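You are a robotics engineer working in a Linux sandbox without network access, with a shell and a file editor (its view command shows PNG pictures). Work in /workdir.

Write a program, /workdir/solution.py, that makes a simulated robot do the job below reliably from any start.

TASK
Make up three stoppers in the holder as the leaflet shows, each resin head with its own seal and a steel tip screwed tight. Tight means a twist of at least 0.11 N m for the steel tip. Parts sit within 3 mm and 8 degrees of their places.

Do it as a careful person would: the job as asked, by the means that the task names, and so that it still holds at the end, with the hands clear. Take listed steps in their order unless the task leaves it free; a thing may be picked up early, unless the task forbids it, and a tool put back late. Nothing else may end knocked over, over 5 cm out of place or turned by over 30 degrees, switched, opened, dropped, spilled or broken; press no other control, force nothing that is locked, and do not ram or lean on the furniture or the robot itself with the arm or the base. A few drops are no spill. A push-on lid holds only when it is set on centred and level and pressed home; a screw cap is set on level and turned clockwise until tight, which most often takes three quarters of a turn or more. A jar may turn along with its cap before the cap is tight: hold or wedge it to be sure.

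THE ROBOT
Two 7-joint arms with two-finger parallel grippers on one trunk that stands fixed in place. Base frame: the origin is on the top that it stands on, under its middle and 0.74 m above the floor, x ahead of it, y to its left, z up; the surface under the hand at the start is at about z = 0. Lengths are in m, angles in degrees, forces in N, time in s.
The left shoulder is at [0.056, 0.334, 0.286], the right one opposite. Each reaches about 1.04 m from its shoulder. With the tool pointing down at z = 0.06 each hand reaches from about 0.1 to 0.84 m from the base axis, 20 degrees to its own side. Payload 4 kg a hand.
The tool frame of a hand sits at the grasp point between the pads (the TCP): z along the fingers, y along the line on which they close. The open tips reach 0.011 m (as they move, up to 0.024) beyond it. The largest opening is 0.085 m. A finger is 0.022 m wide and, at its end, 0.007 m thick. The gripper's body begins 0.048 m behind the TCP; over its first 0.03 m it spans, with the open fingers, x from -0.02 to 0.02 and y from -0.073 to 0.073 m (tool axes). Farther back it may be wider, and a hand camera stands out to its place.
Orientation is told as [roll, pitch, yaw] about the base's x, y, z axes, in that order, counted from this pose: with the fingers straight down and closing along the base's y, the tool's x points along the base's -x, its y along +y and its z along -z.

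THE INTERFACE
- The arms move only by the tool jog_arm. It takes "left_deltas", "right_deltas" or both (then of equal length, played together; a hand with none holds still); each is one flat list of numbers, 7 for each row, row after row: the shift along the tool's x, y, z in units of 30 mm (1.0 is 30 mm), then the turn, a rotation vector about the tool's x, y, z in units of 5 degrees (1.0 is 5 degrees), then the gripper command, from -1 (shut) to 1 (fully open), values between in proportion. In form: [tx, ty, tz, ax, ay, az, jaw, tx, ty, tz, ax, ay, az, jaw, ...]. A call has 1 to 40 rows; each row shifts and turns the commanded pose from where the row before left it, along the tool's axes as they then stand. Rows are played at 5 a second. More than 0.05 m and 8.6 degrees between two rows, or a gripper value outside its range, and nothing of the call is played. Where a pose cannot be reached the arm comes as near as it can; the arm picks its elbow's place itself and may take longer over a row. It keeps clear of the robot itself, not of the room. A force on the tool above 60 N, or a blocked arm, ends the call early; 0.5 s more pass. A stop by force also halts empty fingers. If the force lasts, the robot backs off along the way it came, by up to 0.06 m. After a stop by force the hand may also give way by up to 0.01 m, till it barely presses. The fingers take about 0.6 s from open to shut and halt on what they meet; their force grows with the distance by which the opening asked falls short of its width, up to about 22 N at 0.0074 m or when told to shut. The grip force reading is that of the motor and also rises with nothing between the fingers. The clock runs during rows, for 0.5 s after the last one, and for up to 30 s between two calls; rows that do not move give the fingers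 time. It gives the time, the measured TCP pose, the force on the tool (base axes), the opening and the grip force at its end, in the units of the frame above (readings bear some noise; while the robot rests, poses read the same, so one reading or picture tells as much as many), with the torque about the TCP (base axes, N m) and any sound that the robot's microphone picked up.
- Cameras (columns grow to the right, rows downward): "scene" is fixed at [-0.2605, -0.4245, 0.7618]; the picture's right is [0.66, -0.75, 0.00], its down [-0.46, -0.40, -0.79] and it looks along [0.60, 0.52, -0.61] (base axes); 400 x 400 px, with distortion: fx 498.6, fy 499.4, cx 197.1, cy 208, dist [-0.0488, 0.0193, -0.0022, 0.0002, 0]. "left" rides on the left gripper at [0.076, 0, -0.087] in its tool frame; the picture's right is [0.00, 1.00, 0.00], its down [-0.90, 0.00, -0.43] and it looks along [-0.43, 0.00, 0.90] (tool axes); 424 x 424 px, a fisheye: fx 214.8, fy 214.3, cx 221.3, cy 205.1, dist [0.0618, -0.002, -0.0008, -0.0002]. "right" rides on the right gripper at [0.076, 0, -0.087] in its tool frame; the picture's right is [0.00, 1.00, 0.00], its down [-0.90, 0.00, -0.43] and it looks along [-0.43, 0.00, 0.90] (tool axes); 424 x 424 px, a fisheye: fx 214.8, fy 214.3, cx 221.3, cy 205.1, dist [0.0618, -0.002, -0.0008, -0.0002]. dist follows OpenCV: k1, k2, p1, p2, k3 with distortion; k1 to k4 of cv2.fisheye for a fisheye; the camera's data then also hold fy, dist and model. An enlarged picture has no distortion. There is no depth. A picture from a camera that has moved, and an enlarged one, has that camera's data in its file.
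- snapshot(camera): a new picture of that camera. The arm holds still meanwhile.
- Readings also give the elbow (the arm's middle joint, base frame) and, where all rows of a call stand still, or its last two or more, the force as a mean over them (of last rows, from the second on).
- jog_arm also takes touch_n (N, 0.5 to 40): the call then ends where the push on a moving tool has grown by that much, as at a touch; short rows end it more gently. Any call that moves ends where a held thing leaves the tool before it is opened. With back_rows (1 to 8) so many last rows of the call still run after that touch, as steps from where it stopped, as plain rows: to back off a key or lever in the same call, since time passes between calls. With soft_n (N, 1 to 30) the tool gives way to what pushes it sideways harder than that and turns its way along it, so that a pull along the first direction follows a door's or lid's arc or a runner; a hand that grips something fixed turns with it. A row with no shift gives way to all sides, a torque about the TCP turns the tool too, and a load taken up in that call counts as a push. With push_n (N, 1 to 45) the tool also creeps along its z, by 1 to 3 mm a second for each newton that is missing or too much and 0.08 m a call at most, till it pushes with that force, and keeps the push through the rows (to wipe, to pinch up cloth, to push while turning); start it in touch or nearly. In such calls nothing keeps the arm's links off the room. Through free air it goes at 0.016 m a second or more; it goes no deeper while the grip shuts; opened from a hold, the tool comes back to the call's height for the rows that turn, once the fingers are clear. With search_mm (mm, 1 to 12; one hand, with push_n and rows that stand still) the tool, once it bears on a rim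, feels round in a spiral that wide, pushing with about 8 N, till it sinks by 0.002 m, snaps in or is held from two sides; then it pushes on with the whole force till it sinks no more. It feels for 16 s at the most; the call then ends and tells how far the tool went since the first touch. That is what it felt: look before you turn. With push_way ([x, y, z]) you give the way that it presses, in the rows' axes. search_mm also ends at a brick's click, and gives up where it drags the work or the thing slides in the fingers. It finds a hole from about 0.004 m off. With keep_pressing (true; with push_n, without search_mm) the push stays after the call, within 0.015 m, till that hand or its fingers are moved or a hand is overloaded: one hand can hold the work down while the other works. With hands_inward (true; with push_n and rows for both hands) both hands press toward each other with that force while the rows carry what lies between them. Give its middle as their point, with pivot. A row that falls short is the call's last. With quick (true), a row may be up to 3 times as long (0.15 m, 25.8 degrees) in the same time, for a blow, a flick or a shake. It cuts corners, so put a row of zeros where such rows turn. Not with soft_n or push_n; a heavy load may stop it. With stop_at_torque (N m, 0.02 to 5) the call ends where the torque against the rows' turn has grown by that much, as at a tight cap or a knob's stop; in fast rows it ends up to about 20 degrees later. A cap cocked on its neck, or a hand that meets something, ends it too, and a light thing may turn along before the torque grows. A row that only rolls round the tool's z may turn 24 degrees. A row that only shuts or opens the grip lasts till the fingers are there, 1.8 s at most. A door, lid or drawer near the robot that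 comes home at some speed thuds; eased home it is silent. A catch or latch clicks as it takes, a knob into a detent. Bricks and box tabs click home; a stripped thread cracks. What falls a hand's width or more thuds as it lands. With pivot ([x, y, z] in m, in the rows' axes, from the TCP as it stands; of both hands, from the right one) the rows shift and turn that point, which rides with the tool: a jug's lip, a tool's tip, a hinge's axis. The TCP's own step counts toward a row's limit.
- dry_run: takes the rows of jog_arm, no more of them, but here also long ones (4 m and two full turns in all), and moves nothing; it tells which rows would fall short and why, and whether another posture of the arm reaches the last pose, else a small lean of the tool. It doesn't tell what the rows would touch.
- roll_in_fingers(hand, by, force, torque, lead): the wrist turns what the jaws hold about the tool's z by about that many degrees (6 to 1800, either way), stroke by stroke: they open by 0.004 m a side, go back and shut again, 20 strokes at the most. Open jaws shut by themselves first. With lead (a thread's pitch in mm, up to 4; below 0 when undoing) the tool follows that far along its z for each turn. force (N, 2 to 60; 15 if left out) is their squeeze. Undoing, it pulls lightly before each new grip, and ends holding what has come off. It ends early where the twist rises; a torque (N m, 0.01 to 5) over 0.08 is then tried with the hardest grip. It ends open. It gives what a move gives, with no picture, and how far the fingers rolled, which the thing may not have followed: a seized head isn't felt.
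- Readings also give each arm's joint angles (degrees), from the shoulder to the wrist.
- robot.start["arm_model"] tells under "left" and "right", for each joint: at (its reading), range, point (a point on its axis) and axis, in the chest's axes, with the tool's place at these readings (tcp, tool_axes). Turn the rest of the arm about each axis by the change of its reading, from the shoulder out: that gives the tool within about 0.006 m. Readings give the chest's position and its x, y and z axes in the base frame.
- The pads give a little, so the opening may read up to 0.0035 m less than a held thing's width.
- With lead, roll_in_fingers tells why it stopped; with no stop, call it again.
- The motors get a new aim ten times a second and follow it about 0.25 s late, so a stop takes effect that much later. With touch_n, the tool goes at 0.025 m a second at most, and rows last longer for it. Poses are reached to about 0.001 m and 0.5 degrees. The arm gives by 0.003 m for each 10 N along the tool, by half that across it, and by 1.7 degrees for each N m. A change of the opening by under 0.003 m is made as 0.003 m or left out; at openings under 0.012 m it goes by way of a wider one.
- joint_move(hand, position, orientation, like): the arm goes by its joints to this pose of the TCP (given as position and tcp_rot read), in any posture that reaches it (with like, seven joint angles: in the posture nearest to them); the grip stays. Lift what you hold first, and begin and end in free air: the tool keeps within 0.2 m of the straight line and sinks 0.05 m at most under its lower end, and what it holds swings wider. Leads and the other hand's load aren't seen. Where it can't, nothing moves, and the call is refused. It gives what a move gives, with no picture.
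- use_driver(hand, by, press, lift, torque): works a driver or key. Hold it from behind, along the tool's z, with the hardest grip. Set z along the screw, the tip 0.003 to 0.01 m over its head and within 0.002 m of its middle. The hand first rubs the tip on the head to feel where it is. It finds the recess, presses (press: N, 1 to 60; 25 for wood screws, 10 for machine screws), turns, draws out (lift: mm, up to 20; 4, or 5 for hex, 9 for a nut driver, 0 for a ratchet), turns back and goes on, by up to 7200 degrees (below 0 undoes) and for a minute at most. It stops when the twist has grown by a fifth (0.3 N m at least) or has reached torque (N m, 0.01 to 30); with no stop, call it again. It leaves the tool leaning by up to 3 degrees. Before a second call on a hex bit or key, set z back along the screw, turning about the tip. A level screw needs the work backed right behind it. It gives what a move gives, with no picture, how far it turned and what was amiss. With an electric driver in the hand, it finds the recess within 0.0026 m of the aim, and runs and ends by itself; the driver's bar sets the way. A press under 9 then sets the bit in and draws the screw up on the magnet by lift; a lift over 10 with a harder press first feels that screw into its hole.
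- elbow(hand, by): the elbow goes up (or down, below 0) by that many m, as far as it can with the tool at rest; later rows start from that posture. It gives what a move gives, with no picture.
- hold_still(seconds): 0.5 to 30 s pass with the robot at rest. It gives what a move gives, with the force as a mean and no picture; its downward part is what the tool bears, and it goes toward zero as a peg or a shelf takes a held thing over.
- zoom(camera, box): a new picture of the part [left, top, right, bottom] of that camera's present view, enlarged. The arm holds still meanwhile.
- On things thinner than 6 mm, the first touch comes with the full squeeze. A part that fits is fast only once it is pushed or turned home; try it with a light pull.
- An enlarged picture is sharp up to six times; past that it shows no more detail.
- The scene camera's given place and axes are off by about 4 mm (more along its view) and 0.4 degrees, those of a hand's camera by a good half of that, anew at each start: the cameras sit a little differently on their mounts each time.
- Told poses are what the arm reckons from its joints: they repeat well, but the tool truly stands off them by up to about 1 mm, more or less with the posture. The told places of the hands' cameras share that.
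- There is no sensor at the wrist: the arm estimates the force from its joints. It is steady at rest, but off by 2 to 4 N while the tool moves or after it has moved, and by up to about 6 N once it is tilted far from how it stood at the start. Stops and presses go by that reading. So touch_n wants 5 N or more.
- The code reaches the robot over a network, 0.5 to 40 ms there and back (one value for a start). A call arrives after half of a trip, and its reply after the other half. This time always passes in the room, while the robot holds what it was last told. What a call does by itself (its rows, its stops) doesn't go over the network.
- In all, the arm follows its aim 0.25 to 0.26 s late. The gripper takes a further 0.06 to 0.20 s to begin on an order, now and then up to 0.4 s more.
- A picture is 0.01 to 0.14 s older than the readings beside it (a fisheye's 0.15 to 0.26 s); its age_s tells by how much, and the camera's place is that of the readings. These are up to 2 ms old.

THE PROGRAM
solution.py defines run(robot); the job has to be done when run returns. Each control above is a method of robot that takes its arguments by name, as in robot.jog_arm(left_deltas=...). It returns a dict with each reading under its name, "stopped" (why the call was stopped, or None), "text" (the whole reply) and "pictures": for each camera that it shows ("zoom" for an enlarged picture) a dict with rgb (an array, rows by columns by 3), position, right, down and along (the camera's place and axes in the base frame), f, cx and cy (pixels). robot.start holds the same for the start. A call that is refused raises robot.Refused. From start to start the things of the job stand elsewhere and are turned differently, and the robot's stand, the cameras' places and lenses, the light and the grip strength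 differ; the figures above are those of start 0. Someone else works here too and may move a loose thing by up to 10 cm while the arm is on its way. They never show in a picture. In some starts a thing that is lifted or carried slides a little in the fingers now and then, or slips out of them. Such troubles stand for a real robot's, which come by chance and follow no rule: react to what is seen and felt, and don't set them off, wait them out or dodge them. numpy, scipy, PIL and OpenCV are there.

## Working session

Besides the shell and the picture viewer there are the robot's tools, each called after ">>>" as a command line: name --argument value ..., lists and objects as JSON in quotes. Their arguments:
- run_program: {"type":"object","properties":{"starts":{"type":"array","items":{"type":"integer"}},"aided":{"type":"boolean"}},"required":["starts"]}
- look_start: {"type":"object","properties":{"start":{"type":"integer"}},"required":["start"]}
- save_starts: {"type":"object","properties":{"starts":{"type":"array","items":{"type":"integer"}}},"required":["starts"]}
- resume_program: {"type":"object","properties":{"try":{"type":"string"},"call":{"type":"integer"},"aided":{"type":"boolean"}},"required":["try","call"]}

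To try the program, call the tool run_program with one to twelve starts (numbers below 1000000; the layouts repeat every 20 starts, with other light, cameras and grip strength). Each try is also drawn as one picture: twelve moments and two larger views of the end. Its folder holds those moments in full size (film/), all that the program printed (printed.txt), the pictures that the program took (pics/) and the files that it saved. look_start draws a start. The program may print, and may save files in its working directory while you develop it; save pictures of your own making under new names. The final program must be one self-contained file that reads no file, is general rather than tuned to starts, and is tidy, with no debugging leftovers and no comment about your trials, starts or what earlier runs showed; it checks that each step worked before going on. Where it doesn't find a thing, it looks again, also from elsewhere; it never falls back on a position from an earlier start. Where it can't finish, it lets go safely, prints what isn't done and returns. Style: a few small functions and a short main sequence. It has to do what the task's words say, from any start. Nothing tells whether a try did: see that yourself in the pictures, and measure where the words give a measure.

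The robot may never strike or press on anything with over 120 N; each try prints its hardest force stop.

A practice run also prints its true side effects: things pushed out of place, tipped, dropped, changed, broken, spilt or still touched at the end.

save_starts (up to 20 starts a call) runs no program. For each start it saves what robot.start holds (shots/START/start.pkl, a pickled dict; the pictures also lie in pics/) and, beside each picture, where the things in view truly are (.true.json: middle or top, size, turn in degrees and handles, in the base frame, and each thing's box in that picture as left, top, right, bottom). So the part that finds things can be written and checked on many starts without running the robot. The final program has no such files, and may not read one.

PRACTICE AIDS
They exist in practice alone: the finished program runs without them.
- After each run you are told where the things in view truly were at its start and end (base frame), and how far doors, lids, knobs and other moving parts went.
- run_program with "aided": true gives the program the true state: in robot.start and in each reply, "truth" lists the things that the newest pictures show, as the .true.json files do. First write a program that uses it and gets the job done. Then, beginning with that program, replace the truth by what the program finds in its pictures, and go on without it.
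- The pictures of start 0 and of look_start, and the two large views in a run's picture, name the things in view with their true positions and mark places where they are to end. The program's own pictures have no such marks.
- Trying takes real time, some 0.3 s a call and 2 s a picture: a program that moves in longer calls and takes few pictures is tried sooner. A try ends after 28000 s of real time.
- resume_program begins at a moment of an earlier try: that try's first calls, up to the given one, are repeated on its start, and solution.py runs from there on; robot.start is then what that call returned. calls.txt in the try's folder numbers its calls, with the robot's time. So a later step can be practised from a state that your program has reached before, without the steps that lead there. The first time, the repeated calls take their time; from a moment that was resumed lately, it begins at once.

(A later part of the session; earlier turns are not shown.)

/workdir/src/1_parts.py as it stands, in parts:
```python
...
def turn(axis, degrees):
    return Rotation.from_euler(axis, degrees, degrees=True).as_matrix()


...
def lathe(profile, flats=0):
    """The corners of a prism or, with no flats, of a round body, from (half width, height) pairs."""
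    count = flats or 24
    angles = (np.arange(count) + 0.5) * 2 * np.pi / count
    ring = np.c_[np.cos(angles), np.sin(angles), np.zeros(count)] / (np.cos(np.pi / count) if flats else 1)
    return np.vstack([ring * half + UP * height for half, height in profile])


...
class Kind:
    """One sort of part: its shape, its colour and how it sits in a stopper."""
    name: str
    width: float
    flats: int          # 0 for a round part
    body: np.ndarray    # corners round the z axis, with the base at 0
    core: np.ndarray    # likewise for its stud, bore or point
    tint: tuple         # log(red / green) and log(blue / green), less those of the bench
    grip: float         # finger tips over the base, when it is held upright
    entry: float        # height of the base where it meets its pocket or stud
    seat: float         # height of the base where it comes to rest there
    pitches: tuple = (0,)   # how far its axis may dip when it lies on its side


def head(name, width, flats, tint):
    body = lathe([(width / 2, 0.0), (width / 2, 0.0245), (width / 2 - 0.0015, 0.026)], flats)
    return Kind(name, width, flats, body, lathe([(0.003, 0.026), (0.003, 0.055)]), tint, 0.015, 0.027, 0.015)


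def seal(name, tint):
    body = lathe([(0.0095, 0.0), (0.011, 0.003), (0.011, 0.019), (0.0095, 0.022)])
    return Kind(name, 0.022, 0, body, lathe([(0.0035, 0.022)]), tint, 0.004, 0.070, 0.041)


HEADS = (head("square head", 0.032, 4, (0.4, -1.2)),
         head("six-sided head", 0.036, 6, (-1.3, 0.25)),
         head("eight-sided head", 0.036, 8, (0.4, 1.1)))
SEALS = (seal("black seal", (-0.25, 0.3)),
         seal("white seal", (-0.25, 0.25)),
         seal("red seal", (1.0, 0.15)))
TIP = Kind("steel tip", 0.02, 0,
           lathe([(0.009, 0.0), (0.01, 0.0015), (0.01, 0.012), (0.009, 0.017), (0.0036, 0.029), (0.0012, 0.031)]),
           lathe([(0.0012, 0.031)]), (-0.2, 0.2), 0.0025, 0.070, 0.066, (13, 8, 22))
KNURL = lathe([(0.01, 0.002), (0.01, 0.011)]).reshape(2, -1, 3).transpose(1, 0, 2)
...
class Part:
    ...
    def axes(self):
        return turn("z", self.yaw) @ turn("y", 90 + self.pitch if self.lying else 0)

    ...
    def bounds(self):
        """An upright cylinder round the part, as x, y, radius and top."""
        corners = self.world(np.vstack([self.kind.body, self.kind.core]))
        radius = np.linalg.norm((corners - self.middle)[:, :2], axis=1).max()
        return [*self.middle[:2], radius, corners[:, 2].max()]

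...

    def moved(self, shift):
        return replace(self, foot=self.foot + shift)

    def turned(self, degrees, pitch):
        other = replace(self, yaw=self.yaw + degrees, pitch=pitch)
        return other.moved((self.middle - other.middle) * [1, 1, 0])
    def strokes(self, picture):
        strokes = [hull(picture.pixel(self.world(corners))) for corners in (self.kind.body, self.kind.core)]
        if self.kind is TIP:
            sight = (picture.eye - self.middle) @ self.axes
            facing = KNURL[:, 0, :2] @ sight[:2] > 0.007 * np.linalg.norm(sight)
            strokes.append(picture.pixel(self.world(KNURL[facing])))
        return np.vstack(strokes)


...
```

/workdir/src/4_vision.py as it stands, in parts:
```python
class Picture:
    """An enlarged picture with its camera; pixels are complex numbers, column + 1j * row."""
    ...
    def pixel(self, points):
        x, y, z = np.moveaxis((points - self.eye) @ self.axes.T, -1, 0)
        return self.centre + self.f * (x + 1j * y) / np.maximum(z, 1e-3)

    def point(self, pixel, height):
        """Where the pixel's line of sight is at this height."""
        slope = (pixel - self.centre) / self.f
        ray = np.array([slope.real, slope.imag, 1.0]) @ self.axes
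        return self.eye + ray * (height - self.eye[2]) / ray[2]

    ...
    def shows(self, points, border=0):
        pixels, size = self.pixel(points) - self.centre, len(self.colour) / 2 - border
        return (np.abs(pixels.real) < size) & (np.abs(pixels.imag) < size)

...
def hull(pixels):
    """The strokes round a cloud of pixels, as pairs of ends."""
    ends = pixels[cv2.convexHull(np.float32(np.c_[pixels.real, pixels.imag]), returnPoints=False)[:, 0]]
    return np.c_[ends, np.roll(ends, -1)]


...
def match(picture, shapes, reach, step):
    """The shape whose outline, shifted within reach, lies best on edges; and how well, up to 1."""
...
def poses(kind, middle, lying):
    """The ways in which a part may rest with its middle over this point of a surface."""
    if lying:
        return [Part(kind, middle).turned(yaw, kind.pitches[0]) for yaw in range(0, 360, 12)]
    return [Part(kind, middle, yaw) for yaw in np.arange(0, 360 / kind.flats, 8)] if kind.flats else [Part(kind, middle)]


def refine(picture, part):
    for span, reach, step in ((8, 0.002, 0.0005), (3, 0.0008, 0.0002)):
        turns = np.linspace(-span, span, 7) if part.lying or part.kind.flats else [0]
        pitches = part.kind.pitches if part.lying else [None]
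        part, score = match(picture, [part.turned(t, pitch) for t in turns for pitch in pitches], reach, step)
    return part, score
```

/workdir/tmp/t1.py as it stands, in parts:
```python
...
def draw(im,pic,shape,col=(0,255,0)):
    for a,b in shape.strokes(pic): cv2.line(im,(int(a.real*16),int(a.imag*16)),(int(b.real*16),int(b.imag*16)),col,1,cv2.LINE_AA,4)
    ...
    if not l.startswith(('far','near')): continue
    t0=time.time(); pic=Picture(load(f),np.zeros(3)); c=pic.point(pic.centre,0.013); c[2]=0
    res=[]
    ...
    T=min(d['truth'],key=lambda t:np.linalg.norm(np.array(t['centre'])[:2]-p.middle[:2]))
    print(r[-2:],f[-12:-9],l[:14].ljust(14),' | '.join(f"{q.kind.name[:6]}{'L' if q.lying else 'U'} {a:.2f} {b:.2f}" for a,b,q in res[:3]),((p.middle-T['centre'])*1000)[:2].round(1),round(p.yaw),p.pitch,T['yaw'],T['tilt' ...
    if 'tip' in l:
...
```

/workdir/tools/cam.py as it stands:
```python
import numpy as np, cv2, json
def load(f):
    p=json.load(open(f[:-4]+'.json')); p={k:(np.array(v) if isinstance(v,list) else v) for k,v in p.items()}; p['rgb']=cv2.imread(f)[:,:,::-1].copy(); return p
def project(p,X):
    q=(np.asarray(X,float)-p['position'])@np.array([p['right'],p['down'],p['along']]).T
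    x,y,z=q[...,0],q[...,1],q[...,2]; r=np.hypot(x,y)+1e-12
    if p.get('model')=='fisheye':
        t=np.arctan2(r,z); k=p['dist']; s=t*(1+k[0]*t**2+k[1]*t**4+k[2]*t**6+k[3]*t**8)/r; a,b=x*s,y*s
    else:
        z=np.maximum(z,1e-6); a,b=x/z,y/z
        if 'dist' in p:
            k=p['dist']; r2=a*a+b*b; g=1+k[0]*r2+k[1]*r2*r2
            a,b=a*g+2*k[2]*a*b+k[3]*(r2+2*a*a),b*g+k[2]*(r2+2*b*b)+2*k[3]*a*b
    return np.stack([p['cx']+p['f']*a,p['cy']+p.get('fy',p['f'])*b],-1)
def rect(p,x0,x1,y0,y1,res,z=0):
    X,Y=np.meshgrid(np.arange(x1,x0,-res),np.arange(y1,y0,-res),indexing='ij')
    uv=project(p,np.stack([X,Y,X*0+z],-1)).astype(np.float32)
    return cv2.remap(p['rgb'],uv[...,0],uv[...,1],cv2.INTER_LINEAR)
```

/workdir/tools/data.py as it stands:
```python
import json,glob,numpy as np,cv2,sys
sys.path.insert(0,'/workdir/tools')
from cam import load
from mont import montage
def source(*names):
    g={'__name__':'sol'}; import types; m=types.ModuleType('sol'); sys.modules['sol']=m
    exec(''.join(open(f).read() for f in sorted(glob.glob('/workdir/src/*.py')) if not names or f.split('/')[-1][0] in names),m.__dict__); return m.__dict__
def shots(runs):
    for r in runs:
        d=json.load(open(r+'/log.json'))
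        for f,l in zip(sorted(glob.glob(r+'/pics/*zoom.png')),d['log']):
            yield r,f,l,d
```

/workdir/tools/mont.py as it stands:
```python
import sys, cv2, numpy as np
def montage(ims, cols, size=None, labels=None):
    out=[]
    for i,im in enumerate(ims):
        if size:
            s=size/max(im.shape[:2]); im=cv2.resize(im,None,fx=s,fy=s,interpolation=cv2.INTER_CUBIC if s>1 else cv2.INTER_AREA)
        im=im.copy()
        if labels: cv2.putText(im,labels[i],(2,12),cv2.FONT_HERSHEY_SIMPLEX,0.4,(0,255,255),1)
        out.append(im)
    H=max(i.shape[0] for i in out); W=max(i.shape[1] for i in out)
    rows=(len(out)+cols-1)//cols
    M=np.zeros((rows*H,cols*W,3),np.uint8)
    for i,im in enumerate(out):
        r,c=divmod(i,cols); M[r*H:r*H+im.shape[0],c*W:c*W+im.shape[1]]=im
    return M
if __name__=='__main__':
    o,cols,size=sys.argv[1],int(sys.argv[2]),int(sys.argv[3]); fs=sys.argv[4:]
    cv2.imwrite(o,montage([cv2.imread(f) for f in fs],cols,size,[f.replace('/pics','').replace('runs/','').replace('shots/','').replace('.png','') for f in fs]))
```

View /workdir/tmp/a.png

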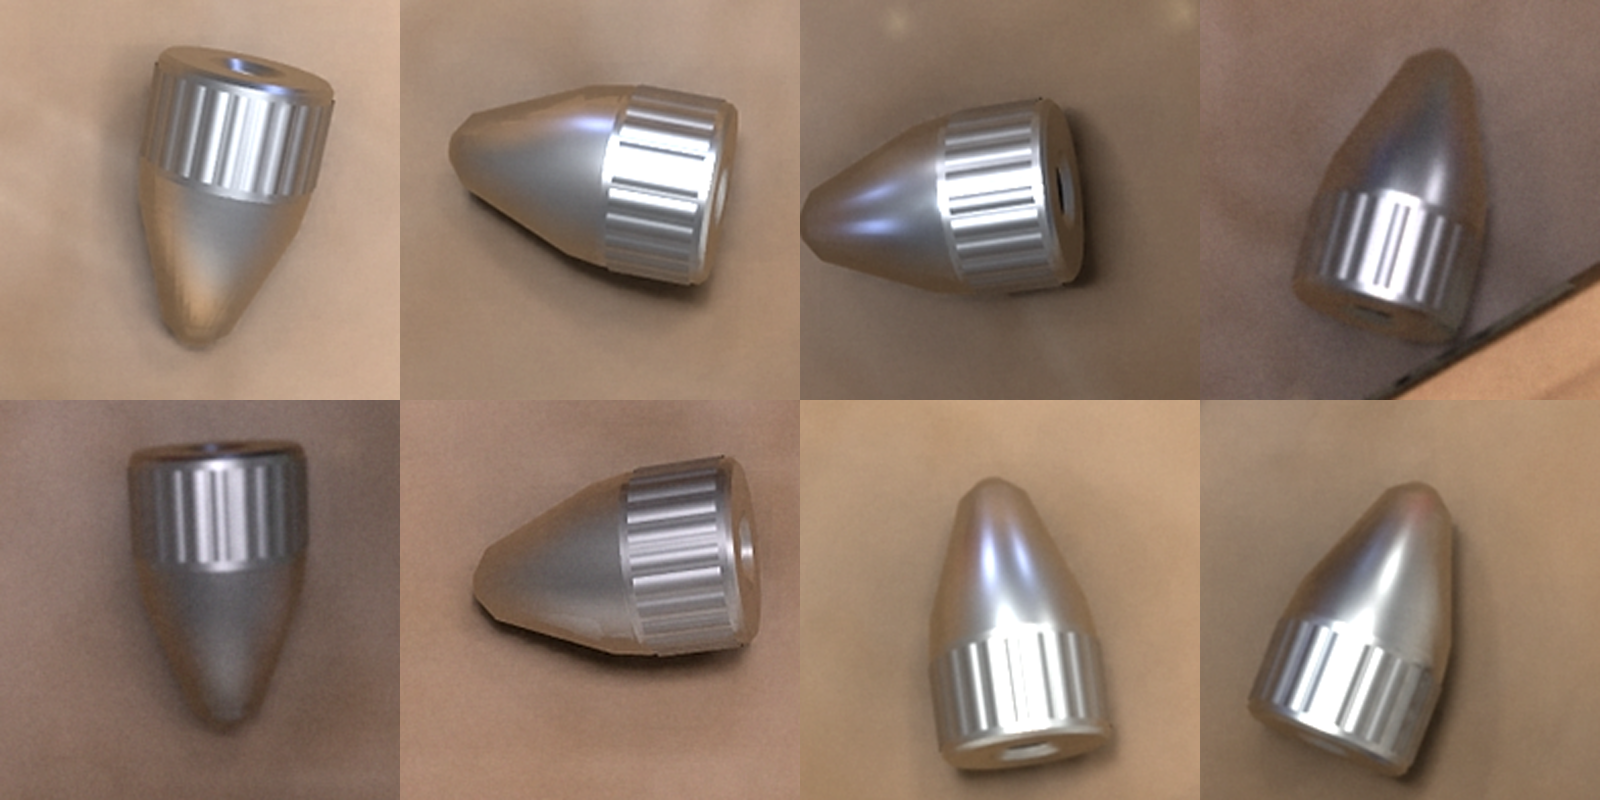

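```bash
cd /workdir; sed -i 's/; return m.__dict__/; return {k:v for k,v in m.__dict__.items() if not k.startswith("__")}/' tools/data.py; python3 tmp/t1.py
```

```text
t1 047 far ribbed sea squareU 0.00 0.00 | squareL 0.00 0.00 | six-siU 0.00 0.00 [-45.8 -92.9] -11 None -100.0 0 0.4
t1 048 far ribbed sea six-siL 0.02 0.01 | eight-L 0.02 0.02 | squareL 0.02 0.02 [-49.1 -93.7] 81 0 -100.0 0 0.3
t1 053 far ribbed sea squareU 0.00 0.00 | squareL 0.00 0.00 | six-siU 0.00 0.00 [-10.3 -95.8] -11 None -152.0 103 0.3
t1 054 far steel tip  squareL 0.01 0.01 | eight-L 0.01 0.01 | six-siL 0.01 0.01 [   7.4 -112.2] 79 0 -152.0 103 0.3
t1 058 far ribbed sea squareU 0.00 0.00 | squareL 0.00 0.00 | six-siU 0.00 0.00 [ 36.6 -59.2] -11 None -130.0 98 0.3
t1 059 far steel tip  six-siL 0.05 0.05 | eight-L 0.05 0.05 | squareL 0.05 0.05 [ 39.7 -67.7] 72 0 -130.0 98 0.3
t1 064 far steel tip  squareU 0.00 0.00 | squareL 0.00 0.00 | six-siU 0.00 0.00 [-44.3  61.2] -11 None -134.0 0 0.3
t1 069 far square res steel L 0.04 0.03 | black L 0.03 0.04 | steel U 0.03 0.03 [ 41.3 -39.3] 314 22 83.0 0 0.3
t1 070 far eight-side six-siL 0.01 0.01 | eight-L 0.01 0.01 | squareL 0.01 0.01 [ 31.9 -49.5] 219 0 83.0 0 0.3
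t1 074 far six-sided  squareU 0.00 0.00 | squareL 0.00 0.00 | six-siU 0.00 0.00 [-62.8  35.3] -11 None -93.0 0 0.3
t1 080 near six-sided six-siL 0.10 0.09 | squareL 0.10 0.07 | eight-L 0.09 0.09 [ 59.8 -26.7] 87 0 38.0 0 0.3
t1 084 near square re steel L 0.04 0.04 | black L 0.02 0.02 | squareL 0.02 0.02 [ 61.  -16.3] -10 22 83.0 0 0.3
t1 087 near eight-sid steel L 0.07 0.03 | squareL 0.05 0.04 | squareU 0.05 0.04 [ 58.3 -13.8] -1 22 -168.0 0 0.3
t1 091 near steel tip squareL 0.05 0.05 | eight-L 0.05 0.05 | six-siL 0.04 0.04 [50.4 25.8] 211 0 68.0 103 0.3
t1 094 near ribbed se squareL 0.09 0.07 | eight-L 0.08 0.07 | six-siL 0.07 0.06 [ 54.1 -19.4] 85 0 -171.0 0 0.3
t1 098 near steel tip six-siL 0.11 0.08 | squareL 0.09 0.08 | eight-L 0.09 0.08 [ 46.8 -30.4] 88 0 -130.0 98 0.3
t1 101 near ribbed se six-siL 0.03 0.03 | black L 0.02 0.03 | eight-L 0.02 0.03 [ 24.6 -55.4] 114 0 -134.0 0 0.3
t1 106 near ribbed se black L 0.03 0.04 | six-siL 0.02 0.02 | steel L 0.02 0.03 [ 26.5 -47.8] 114 0 -100.0 0 0.3
t1 110 near steel tip squareL 0.03 0.03 | six-siL 0.03 0.03 | eight-L 0.03 0.03 [-34.9 -49.9] 109 0 -152.0 103 0.3
t8 065 far steel tip  squareU 0.00 0.00 | squareL 0.00 0.00 | six-siU 0.00 0.00 [-21.8 -45.1] -11 None -77.0 0 0.3
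t8 069 far ribbed sea squareU 0.00 0.00 | squareL 0.00 0.00 | six-siU 0.00 0.00 [-39.   21.3] -11 None -133.0 103 0.3
t8 070 far ribbed sea squareU 0.00 0.00 | squareL 0.00 0.00 | six-siU 0.00 0.00 [-39.   21.3] -11 None -133.0 103 0.3
t8 071 far steel tip  squareU 0.00 0.00 | squareL 0.00 0.00 | six-siU 0.00 0.00 [-39.   21.3] -11 None -133.0 103 0.3
t8 072 far steel tip  squareU 0.00 0.00 | squareL 0.00 0.00 | six-siU 0.00 0.00 [-39.   21.3] -11 None -133.0 103 0.3
t8 073 far steel tip  black L 0.21 0.21 | squareL 0.20 0.18 | squareU 0.17 0.16 [-26.5  35.3] 174 0 -133.0 103 0.3
t8 078 far square res black L 0.24 0.17 | squareL 0.24 0.13 | eight-L 0.23 0.13 [ 10.9 -29. ] 91 0 2.0 0 0.3
t8 079 far six-sided  squareU 0.00 0.00 | squareL 0.00 0.00 | six-siU 0.00 0.00 [ -3.5 -48.5] -11 None 2.0 0 0.3
t8 080 far eight-side six-siL 0.01 0.00 | eight-L 0.01 0.00 | squareL 0.01 0.00 [ -1.9 -47.8] 168 0 2.0 0 0.3
t8 085 far square res squareU 0.00 0.00 | squareL 0.00 0.00 | six-siU 0.00 0.00 [120.8 -93.4] -11 None 2.0 0 0.3
t8 088 near square re squareL 0.02 0.03 | black L 0.02 0.04 | eight-L 0.02 0.03 [ 43.6 -51.3] 89 0 2.0 0 0.3
t8 092 near eight-sid black L 0.02 0.02 | six-siL 0.02 0.03 | steel L 0.02 0.02 [ 41.9 -45.6] 107 0 138.0 0 0.3
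t8 095 near six-sided six-siL 0.04 0.06 | eight-L 0.04 0.06 | squareL 0.03 0.06 [ 23.5 -59.4] 168 0 -119.0 0 0.3
t8 101 near steel tip eight-L 0.15 0.08 | steel U 0.14 0.14 | six-siL 0.14 0.09 [ 39.1 -38.4] 89 0 84.0 103 0.3
t8 104 near steel tip six-siU 0.03 0.03 | eight-U 0.02 0.04 | black L 0.02 0.03 [-37.2 -14. ] 62 None 84.0 103 0.3
t8 118 near ribbed se black L 0.03 0.04 | eight-L 0.03 0.03 | steel L 0.03 0.03 [-18.7  -2.1] 149 0 112.0 0 0.3
t8 121 near ribbed se six-siL 0.06 0.05 | six-siU 0.06 0.02 | squareL 0.05 0.05 [30.2 15. ] 186 0 -79.0 0 0.3
t8 125 near steel tip black L 0.04 0.07 | steel U 0.03 0.05 | squareL 0.02 0.05 [ 55.1 -10.2] 186 0 -133.0 103 0.3
t8 128 near ribbed se black L 0.03 0.03 | squareL 0.03 0.02 | eight-L 0.02 0.03 [55.2 -8.3] 147 0 -79.0 0 0.3
17 051 far steel tip  squareU 0.00 0.00 | squareL 0.00 0.00 | six-siU 0.00 0.00 [-103.8 -162.8] -11 None 27.0 103 0.5
17 056 far ribbed sea steel L 0.20 0.18 | black L 0.15 0.16 | eight-L 0.15 0.14 [ 3.  -9.7] 247 22 -2.0 0 0.4
17 057 far ribbed sea squareU 0.00 0.00 | squareL 0.00 0.00 | six-siU 0.00 0.00 [-9. -9.] -11 None -2.0 0 0.3
17 058 far steel tip  steel L 0.21 0.14 | black L 0.18 0.16 | squareL 0.16 0.12 [-2.6 -9.8] 250 22 -2.0 0 0.3
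17 059 far steel tip  squareU 0.00 0.00 | squareL 0.00 0.00 | six-siU 0.00 0.00 [-9. -9.] -11 None -2.0 0 0.4
17 063 far ribbed sea squareL 0.09 0.06 | eight-L 0.09 0.07 | six-siL 0.07 0.07 [ 17.9 -30.5] 104 0 -25.0 0 0.3
17 069 far square res squareU 0.00 0.00 | squareL 0.00 0.00 | six-siU 0.00 0.00 [   3.7 -101.5] -11 None 157.0 0 0.3
17 070 far six-sided  black L 0.07 0.06 | squareL 0.04 0.04 | eight-L 0.04 0.03 [-82.6 -36.8] 60 0 26.0 0 0.7
17 075 far six-sided  squareU 0.00 0.00 | squareL 0.00 0.00 | six-siU 0.00 0.00 [ 84.5 -82.8] -11 None 26.0 0 0.3
17 076 far eight-side squareU 0.00 0.00 | squareL 0.00 0.00 | six-siU 0.00 0.00 [ 84.5 -82.8] -11 None 26.0 0 0.3
17 079 near six-sided squareL 0.03 0.03 | six-siL 0.03 0.03 | black L 0.03 0.02 [-53.6  22.6] 91 0 26.0 0 0.5
17 083 near eight-sid squareU 0.04 0.06 | black L 0.04 0.04 | six-siL 0.04 0.04 [ 52.8 -28.2] -2 None 26.0 0 0.3
17 086 near square re black L 0.04 0.03 | squareL 0.04 0.03 | eight-L 0.04 0.03 [59.8 13.5] 197 0 -3.0 0 0.3
17 091 near steel tip six-siL 0.12 0.08 | eight-L 0.12 0.08 | squareL 0.12 0.08 [ 54.9 -19.9] 90 0 108.0 103 0.3
17 095 near ribbed se black L 0.03 0.02 | six-siL 0.03 0.02 | squareL 0.03 0.02 [-20.4 -20.6] 156 0 108.0 103 0.3
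17 098 near ribbed se six-siL 0.02 0.04 | squareL 0.02 0.04 | steel L 0.02 0.02 [55.6 -2.7] 132 0 -25.0 0 0.3
17 102 near ribbed se squareL 0.11 0.10 | eight-L 0.11 0.09 | six-siL 0.10 0.10 [28.  -3.1] 158 0 27.0 103 0.3
17 105 near steel tip eight-L 0.05 0.03 | six-siL 0.03 0.03 | squareL 0.03 0.03 [-23.6   1.9] 110 0 27.0 103 0.3
17 108 near steel tip six-siL 0.04 0.03 | eight-L 0.03 0.04 | squareL 0.03 0.03 [ 40.3 -42.9] 88 0 27.0 103 0.3
```

View /workdir/tmp/a.png

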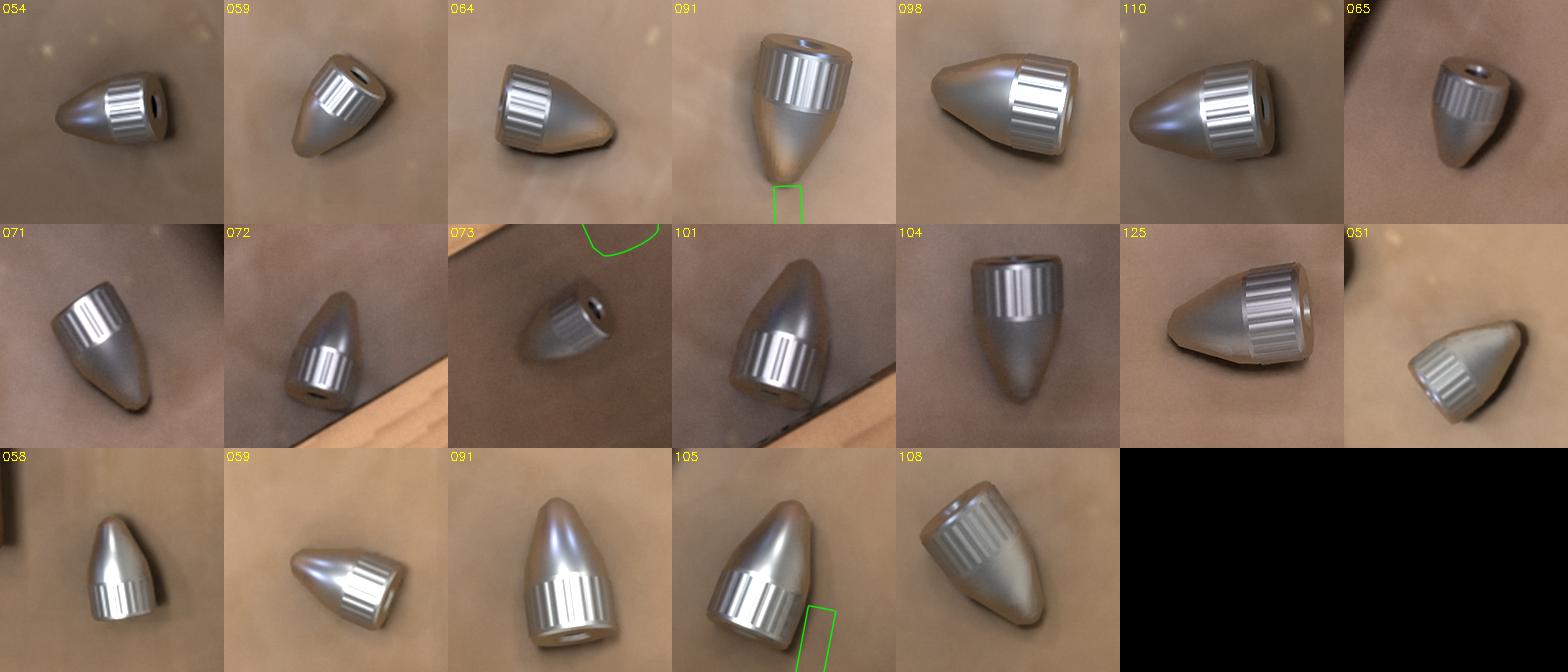

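```bash
cd /workdir; python3 - <<'EOF'
s=open('src/4_vision.py').read()
s=s.replace('''        pixels, size = self.pixel(points) - self.centre, len(self.colour) / 2 - border
        return (np.abs(pixels.real) < size) & (np.abs(pixels.imag) < size)''','''        pixels, (rows, columns) = self.pixel(points), self.colour.shape[:2]
        return np.minimum.reduce([pixels.real, pixels.imag, columns - pixels.real, rows - pixels.imag]) > border''')
open('src/4_vision.py','w').write(s)
s=open('tmp/t1.py').read()
s=s.replace('pic.point(pic.centre,0.013)','pic.point(212+212j,0.013)').replace("for a,b,q in res[:3])","for a,b,q in res[:2])").replace("l[:14].ljust(14)","l[:10].ljust(10)").replace(",round(p.yaw),p.pitch,T['yaw'],T['tilt'],round(time.time()-t0,1))",",p.pitch)").replace('{a:.2f} {b:.2f}','{a*100:.0f}').replace('[:6]','[:3]')
open('tmp/t1.py','w').write(s)
EOF
python3 tmp/t1.py | paste - -
```

```text
t1 047 far ribbed blaU 61 | blaL 49 [2.7 4. ] None	t1 048 far ribbed blaU 63 | blaL 45 [3.5 2.9] None
t1 053 far ribbed blaU 60 | blaL 48 [0.1 4.5] None	t1 054 far steel  steL 64 | blaL 36 [-0.9  4.4] 13
t1 058 far ribbed steU 54 | blaU 52 [-5.4  4. ] None	t1 059 far steel  steL 71 | blaL 43 [-2.6  2.8] 8
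t1 064 far steel  steL 63 | blaL 35 [-1.   0.4] 8	t1 069 far square squU 81 | blaL 50 [-3.4 -1.1] None
t1 070 far eight- eigU 68 | sixU 49 [-2.5 -1.4] None	t1 074 far six-si sixU 61 | eigU 42 [-3.8  0.4] None
t1 080 near six-s sixU 87 | eigU 48 [-2.7 -1.3] None	t1 084 near squar squU 83 | blaL 44 [-1.4 -1.7] None
t1 087 near eight eigU 90 | sixU 43 [-0.5 -2.5] None	t1 091 near steel steL 76 | blaL 30 [ 1.1 -2.2] 13
t1 094 near ribbe steU 55 | blaU 48 [-1.8 -0.5] None	t1 098 near steel steL 60 | blaL 32 [-0.9 -1.8] 13
t1 101 near ribbe steU 76 | blaU 39 [-1.9  0.5] None	t1 106 near ribbe blaU 51 | blaL 40 [-1.6 -0.5] None
t1 110 near steel steL 60 | blaL 34 [-0.8  2. ] 13	t8 065 far steel  steL 60 | blaU 32 [ 1.8 -1.1] 13
t8 069 far ribbed blaU 68 | steU 49 [1.8 0.7] None	t8 070 far ribbed blaU 49 | steU 40 [1.4 0.1] None
t8 071 far steel  steL 60 | blaL 30 [ 2.2 -0.9] 8	t8 072 far steel  steL 62 | blaL 40 [ 1.3 -1.1] 13
t8 073 far steel  steL 41 | blaL 25 [-1.6  0.2] 13	t8 078 far square squU 56 | blaL 50 [-0.9 -0.8] None
t8 079 far six-si sixU 59 | eigU 45 [2.7 0.5] None	t8 080 far eight- eigU 61 | sixU 38 [0.9 0.6] None
t8 085 far square squU 57 | blaL 50 [ 1.7 -2.3] None	t8 088 near squar squU 58 | blaL 43 [ 1.3 -1.4] None
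t8 092 near eight eigU 46 | squU 35 [ 0.7 -0.8] None	t8 095 near six-s sixU 48 | eigU 41 [ 1.6 -1.8] None
t8 101 near steel steL 56 | blaL 33 [ 1.6 -0.6] 8	t8 104 near steel steL 62 | blaL 27 [ 0.9 -0.3] 8
t8 118 near ribbe steU 75 | blaU 44 [-2.8  0.9] None	t8 121 near ribbe steU 65 | blaU 40 [-1.9  0.4] None
t8 125 near steel steL 57 | blaL 33 [-0.8 -2.7] 8	t8 128 near ribbe steU 79 | blaU 39 [-1.9 -1.3] None
17 051 far steel  steL 62 | steU 28 [-3.  -3.2] 8	17 056 far ribbed blaU 68 | steU 49 [-0.7 -0.3] None
17 057 far ribbed steU 64 | blaU 63 [-3.  -2.1] None	17 058 far steel  steL 64 | blaL 34 [-0.7 -1.3] 13
17 059 far steel  steL 64 | blaL 35 [-0.5 -2.2] 8	17 063 far ribbed blaU 53 | steU 46 [-0.5 -0.1] None
17 069 far square squU 65 | squL 46 [3.1 0.5] None	17 070 far six-si sixU 56 | eigU 45 [ 0.7 -1.7] None
17 075 far six-si sixU 60 | blaL 48 [ 2.6 -2.1] None	17 076 far eight- eigU 60 | sixU 42 [ 1.2 -1.7] None
17 079 near six-s sixU 52 | eigU 42 [ 2.5 -1.7] None	17 083 near eight eigU 54 | sixU 38 [ 2.2 -1.4] None
17 086 near squar squU 60 | blaL 48 [3.2 1.7] None	17 091 near steel steL 57 | steU 32 [ 3.1 -2. ] 13
17 095 near ribbe steU 57 | blaU 52 [ 2. -1.] None	17 098 near ribbe blaU 47 | steU 38 [4.3 0.5] None
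17 102 near ribbe steU 53 | blaU 50 [ 0.5 -2.4] None	17 105 near steel steL 59 | blaL 32 [ 1.2 -2.7] 8
17 108 near steel steL 51 | blaL 28 [ 0.8 -2.5] 13	
```

View /workdir/tmp/a.png

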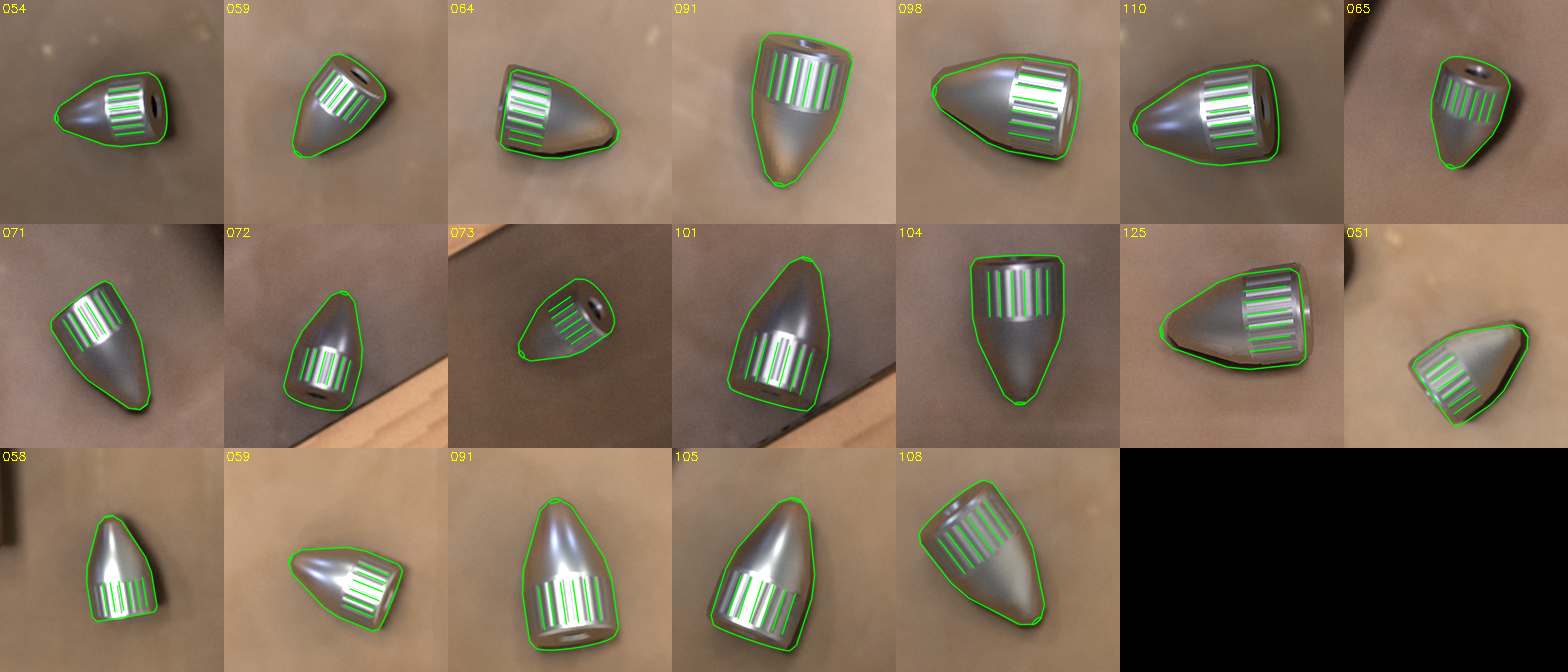

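```bash
cd /workdir; cat > tmp/t2.py <<'EOF'
import sys,time; sys.path.insert(0,'tools'); sys.path.insert(0,'tmp')
from t1 import *
ims=[];labs=[]
for r,f,l,d in shots(['runs/011_start1','runs/011_start8','runs/011_start17']):
    if not l.startswith(('far','near')) or 'tip' in l: continue
    if r[-1]=='7' and 'far' in l: continue
    pic=Picture(load(f),np.zeros(3)); c=pic.point(212+212j,0.013); c[2]=0
    kind=SEALS[0] if 'seal' in l else HEADS[0] if 'squ' in l else HEADS[1] if 'six' in l else HEADS[2]
    p,s=match(pic,poses(kind,c,0),0.012,0.001); p,s2=refine(pic,p)
    im=np.clip(cv2.imread(f)*1.3,0,255).astype(np.uint8); o=im.copy(); draw(o,pic,p); im=cv2.addWeighted(im,.6,o,.4,0); m=pic.pixel(p.middle); x,y=int(m.real),int(m.imag); h=65 if 'seal' in l else 105
    if len(ims)<24: ims.append(im[y-h:y+h,x-h:x+h]); labs.append(f[-12:-9]+' %d'%(s2*100))
cv2.imwrite('tmp/a.png',montage(ims,6,260,labs))
EOF
python3 tmp/t2.py
```

```text
(no output)
```

View /workdir/tmp/a.png

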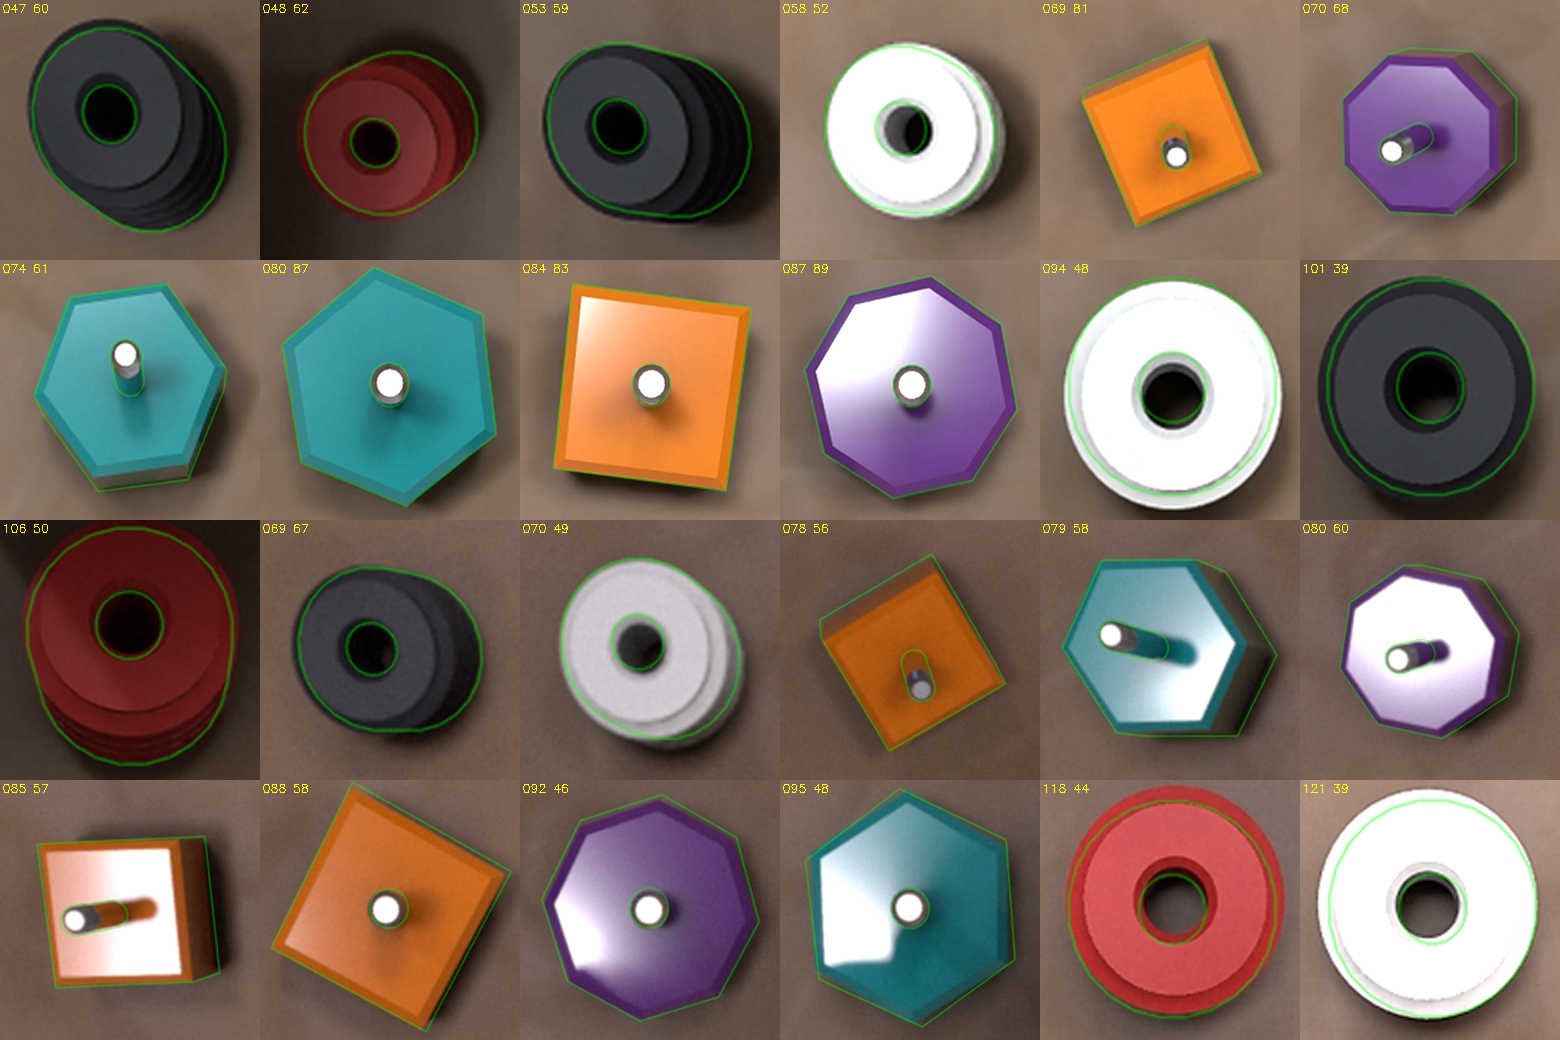

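```bash
cd /workdir; python3 - <<'EOF'
s=open('src/1_parts.py').read()
s=s.replace('''    core: np.ndarray    # likewise for its stud, bore or point
''','''    marks: tuple        # likewise for what else shows: its top face, stud or bore
''')
s=s.replace('''    body = lathe([(width / 2, 0.0), (width / 2, 0.0245), (width / 2 - 0.0015, 0.026)], flats)
    return Kind(name, width, flats, body, lathe([(0.003, 0.026), (0.003, 0.055)]), tint, 0.015, 0.027, 0.015)''','''    top = (width / 2 - 0.0015, 0.026)
    body = lathe([(width / 2, 0.0015), (width / 2, 0.0245), (top[0], 0.0), top], flats)
    marks = lathe([top], flats), lathe([(0.003, 0.026), (0.003, 0.055)])
    return Kind(name, width, flats, body, marks, tint, 0.015, 0.027, 0.015)''')
s=s.replace('''    body = lathe([(0.0095, 0.0), (0.011, 0.003), (0.011, 0.019), (0.0095, 0.022)])
    return Kind(name, 0.022, 0, body, lathe([(0.0035, 0.022)]), tint, 0.004, 0.070, 0.041)''','''    top = (0.0097, 0.022)
    body = lathe([(top[0], 0.0), (0.0117, 0.003), (0.0117, 0.019), top])
    return Kind(name, 0.022, 0, body, (lathe([top]), lathe([(0.0033, 0.021)])), tint, 0.004, 0.070, 0.041)''')
s=s.replace("           lathe([(0.0012, 0.031)]), (-0.2","           (), (-0.2")
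s=s.replace("np.vstack([self.kind.body, self.kind.core])","np.vstack([self.kind.body, *self.kind.marks])").replace("(self.kind.body, self.kind.core)]","(self.kind.body, *self.kind.marks)]")
s=s.replace('''    def moved(self, shift):
        return replace(self, foot=self.foot + shift)


class Arm''','XX')
open('src/1_parts.py','w').write(s)
EOF
cat > tmp/t3.py <<'EOF'
import sys,time; sys.path.insert(0,'tools'); sys.path.insert(0,'tmp')
from t1 import *
D={'seal':[],'head':[],'tip':[],'holder':[]}
for r,f,l,d in shots(['runs/011_start1','runs/011_start8','runs/011_start17']):
    pic=Picture(load(f),np.zeros(3))
    if l.startswith('holder'): D['holder'].append((pic,d['holder']))
    if not l.startswith(('far','near')): continue
    c=pic.point(212+212j,0.013); c[2]=0
    kind=TIP if 'tip' in l else SEALS[0] if 'seal' in l else HEADS[0] if 'squ' in l else HEADS[1] if 'six' in l else HEADS[2]
    p,s=match(pic,poses(kind,c,kind is TIP),0.012,0.001); p,s2=refine(pic,p); D[l.split()[-1]].append((pic,p))
def descend(f,x,steps):
    x=np.array(x,float); best=f(x)
    for st in steps:
        for rep in range(2):
            for i in range(len(x)):
                for sg in (1,-1):
                    while True:
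                        y=x.copy(); y[i]+=sg*st; v=f(y)
                        if v>best+1e-4: best,x=v,y
                        else: break
    return x.round(2),round(best,3)
def sealf(x):
    R,h,rt,rb,hb=x/1000; k=replace(SEALS[0],body=lathe([(rt,0),(R,h),(R,.022-h),(rt,.022)]),marks=(lathe([(rt,.022)]),lathe([(rb,hb)])))
    return np.mean([match(pic,[replace(p,kind=k)],0.0012,0.0003)[1] for pic,p in D['seal']])
print('seal',descend(sealf,[11.7,3,9.7,3.3,21],[.4,.15]))
def headf(x):
    dw,c,H,rs,L=x/1000; out=[]
    for pic,p in D['head']:
        w=p.kind.width/2+dw; n=p.kind.flats; k=replace(p.kind,body=lathe([(w-c,0),(w,c),(w,H-c),(w-c,H)],n),marks=(lathe([(w-c,H)],n),lathe([(rs,H),(rs,L)])))
        out.append(match(pic,[replace(p,kind=k)],0.0012,0.0003)[1])
    return np.mean(out)
print('head',descend(headf,[0,1.5,26,3,55],[.4,.15]))
from dataclasses import dataclass
@dataclass
class H:
    middle:np.ndarray; yaw:float; x:np.ndarray
    def moved(s,d): return H(s.middle+d,s.yaw,s.x)
    def strokes(s,pic):
        a,b,pitch,g=s.x/1000
        P=[np.array([[i*a/2,j*b/2,0] for i in(1,-1) for j in (1,-1)])]+[lathe([(k.width/2+g,0)],k.flats)+[0,(1-i)*pitch,0] for i,k in enumerate(HEADS)]
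        return np.vstack([hull(pic.pixel(q@turn('z',s.yaw).T+s.middle)) for q in P])
x0=np.array([68,224,72,1.]); hs=[]
for pic,c in D['holder']:
    h,s=match(pic,[H(np.array(c)+[0,0,.027+dz],y,x0) for y in np.linspace(-1,1,5) for dz in (-.004,0,.004)],0.006,0.0007); hs.append(h)
def holdf(x): return np.mean([match(pic,[H(h.middle,h.yaw,x)],0.0012,0.0003)[1] for (pic,c),h in zip(D['holder'],hs)])
for rep in range(2):
    x0,sc=descend(holdf,x0,[1,.3]); print('holder',x0,sc)
    hs=[match(pic,[H(h.middle+[0,0,dz],h.yaw+y,x0) for y in np.linspace(-.4,.4,5) for dz in np.linspace(-.003,.003,7)],0.0015,0.0003)[0] for (pic,c),h in zip(D['holder'],hs)]
for (pic,c),h in zip(D['holder'],hs): print(((h.middle-c)*1000).round(1),round(h.yaw,2),((h.middle-c-[0,0,.027])@pic.axes.T*1000).round(1))
EOF
time python3 tmp/t3.py
```

```text
seal (array([11.55,  3.45,  9.45,  3.3 , 20.45]), np.float64(0.77))
head (array([-0.4 ,  1.65, 25.3 ,  2.85, 53.85]), np.float64(0.743))
holder [ 69.7 221.   70.7   0. ] 0.522
holder [ 69.7 221.   70.7   0. ] 0.576
[-2.6 -2.7 27. ] -0.2 [-3.7 -0.9 -0.2]
[ 1.8 -4.8 27. ] 0.0 [-5.  -0.8 -0.2]
[-3.5 -1.2 23. ] 0.1 [-2.8 -3.5  3.2]
[-0.8 -2.4 23. ] 0.0 [-1.7 -2.9  3.4]
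[-3.   0.1 25. ] 0.0 [-1.4 -3.1  1.2]
[-2.1 -2.9 24. ] 0.2 [-1.4 -3.9  2. ]
[ 0.9 -0.1 29. ] -0.1 [ 0.8  1.1 -1.8]
[ 0.   4.4 29. ] -0.1 [ 3.8  2.7 -1.3]
[-3.   0.7 28. ] 0.1 [-0.9 -2.2 -2.3]
[-3.6 -0.1 21. ] 0.2 [ 1.7 -4.6  5. ]
[ 0.8 -0.5 30. ] -0.1 [ 0.5  1.6 -2.7]
[ 2.9  6.3 31. ] 0.0 [ 4.   6.5 -2.4]
real	0m8.069s
user	0m14.952s
sys	0m0.714s
```

```bash
cd /workdir; cat > tmp/t4.py <<'EOF'
import sys,time; sys.path.insert(0,'tools'); sys.path.insert(0,'tmp')
from t1 import *
from dataclasses import dataclass
@dataclass
class H:
    middle:np.ndarray; yaw:float; x:np.ndarray
    def moved(s,d): return H(s.middle+d,s.yaw,s.x)
    def strokes(s,pic):
        a,b,pitch,g=s.x/1000
        P=[np.array([[i*a/2,j*b/2,0] for i in(1,-1) for j in (1,-1)])]+[lathe([(k.width/2+g,0)],k.flats)+[0,(1-i)*pitch,0] for i,k in enumerate(HEADS)]
        return np.vstack([hull(pic.pixel(q@turn('z',s.yaw).T+s.middle)) for q in P])
x0=np.array([69.7,221,70.7,0.]); ims=[]
for r,f,l,d in shots(['runs/011_start17']):
    if not l.startswith('holder'): continue
    pic=Picture(load(f),np.zeros(3)); c=np.array(d['holder'])
    h,s=match(pic,[H(c+[0,0,.027+dz],y,x0) for y in np.linspace(-1,1,5) for dz in np.linspace(-.008,.008,9)],0.008,0.0007)
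    h,s=match(pic,[H(h.middle+[0,0,dz],h.yaw+y,x0) for y in np.linspace(-.4,.4,5) for dz in np.linspace(-.003,.003,7)],0.0015,0.0003)
    print(((h.middle-c)*1000).round(1),round(h.yaw,2),((h.middle-c-[0,0,.027])@pic.axes.T*1000).round(1),round(s,2),pic.axes[0].round(2),pic.eye.round(3))
    im=cv2.imread(f); o=im.copy(); draw(o,pic,h); ims.append(cv2.addWeighted(im,.6,o,.4,0))
cv2.imwrite('tmp/a.png',montage(ims[2:],2,780))
EOF
python3 tmp/t4.py; sed -n 33,44p runs/011_start17/calls.txt | cut -c1-250; grep -h -B1 -A6 funnel\" runs/011_start17/pics/*.true.json 2>/dev/null | head -3;  python3 -c "
import json
for t in json.load(open('runs/011_start17/log.json'))['truth']:
    if 'funnel' in t['name'] or 'nut' in t['name']: print(t)"
```

```text
[-3.7  2.1 32. ] 0.1 [-0.1 -1.5 -6.4] 0.57 [ 0.5   0.87 -0.  ] [ 0.219 -0.247  0.3  ]
[-2.   0.4 33. ] 0.2 [ 1.4  0.1 -6.2] 0.62 [-0.5   0.87  0.01] [ 0.27  -0.275  0.307]
[ 0.9 -3.7 30. ] 0.0 [-1.1  4.3 -1.9] 0.65 [0.87 0.5  0.  ] [ 0.27  -0.274  0.306]
[ 3.2  1.  29. ] 0.0 [-0.8  3.7 -1.1] 0.65 [-0.5   0.87  0.  ] [ 0.27  -0.275  0.307]
33 60.5 s joint_move
34 63.1 s joint_move
35 64.2 s hold_still
36 64.2 s zoom
37 66.8 s joint_move
38 67.8 s hold_still
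39 67.8 s zoom
40 67.9 s zoom
41 70.4 s joint_move
42 71.4 s hold_still
43 71.4 s zoom
44 71.5 s zoom
{'name': 'pouring funnel', 'centre': [0.39, 0.16, 0.027], 'size': [0.042, 0.042, 0.042], 'yaw': 90.0, 'tilt': 0, 'foot_top_z': [0.006, 0.048]}
{'name': 'funnel block', 'centre': [0.39, 0.16, 0.01], 'size': [0.06, 0.06, 0.02], 'yaw': -90.0, 'tilt': 0, 'foot_top_z': [0.0, 0.02]}
{'name': 'thumb nut', 'centre': [0.215, 0.12, 0.008], 'size': [0.027, 0.027, 0.015], 'yaw': 90.0, 'tilt': 0, 'foot_top_z': [0.0, 0.015]}
{'name': 'thumb nut', 'centre': [0.285, 0.12, 0.008], 'size': [0.027, 0.027, 0.015], 'yaw': 90.0, 'tilt': 0, 'foot_top_z': [0.0, 0.015]}
```

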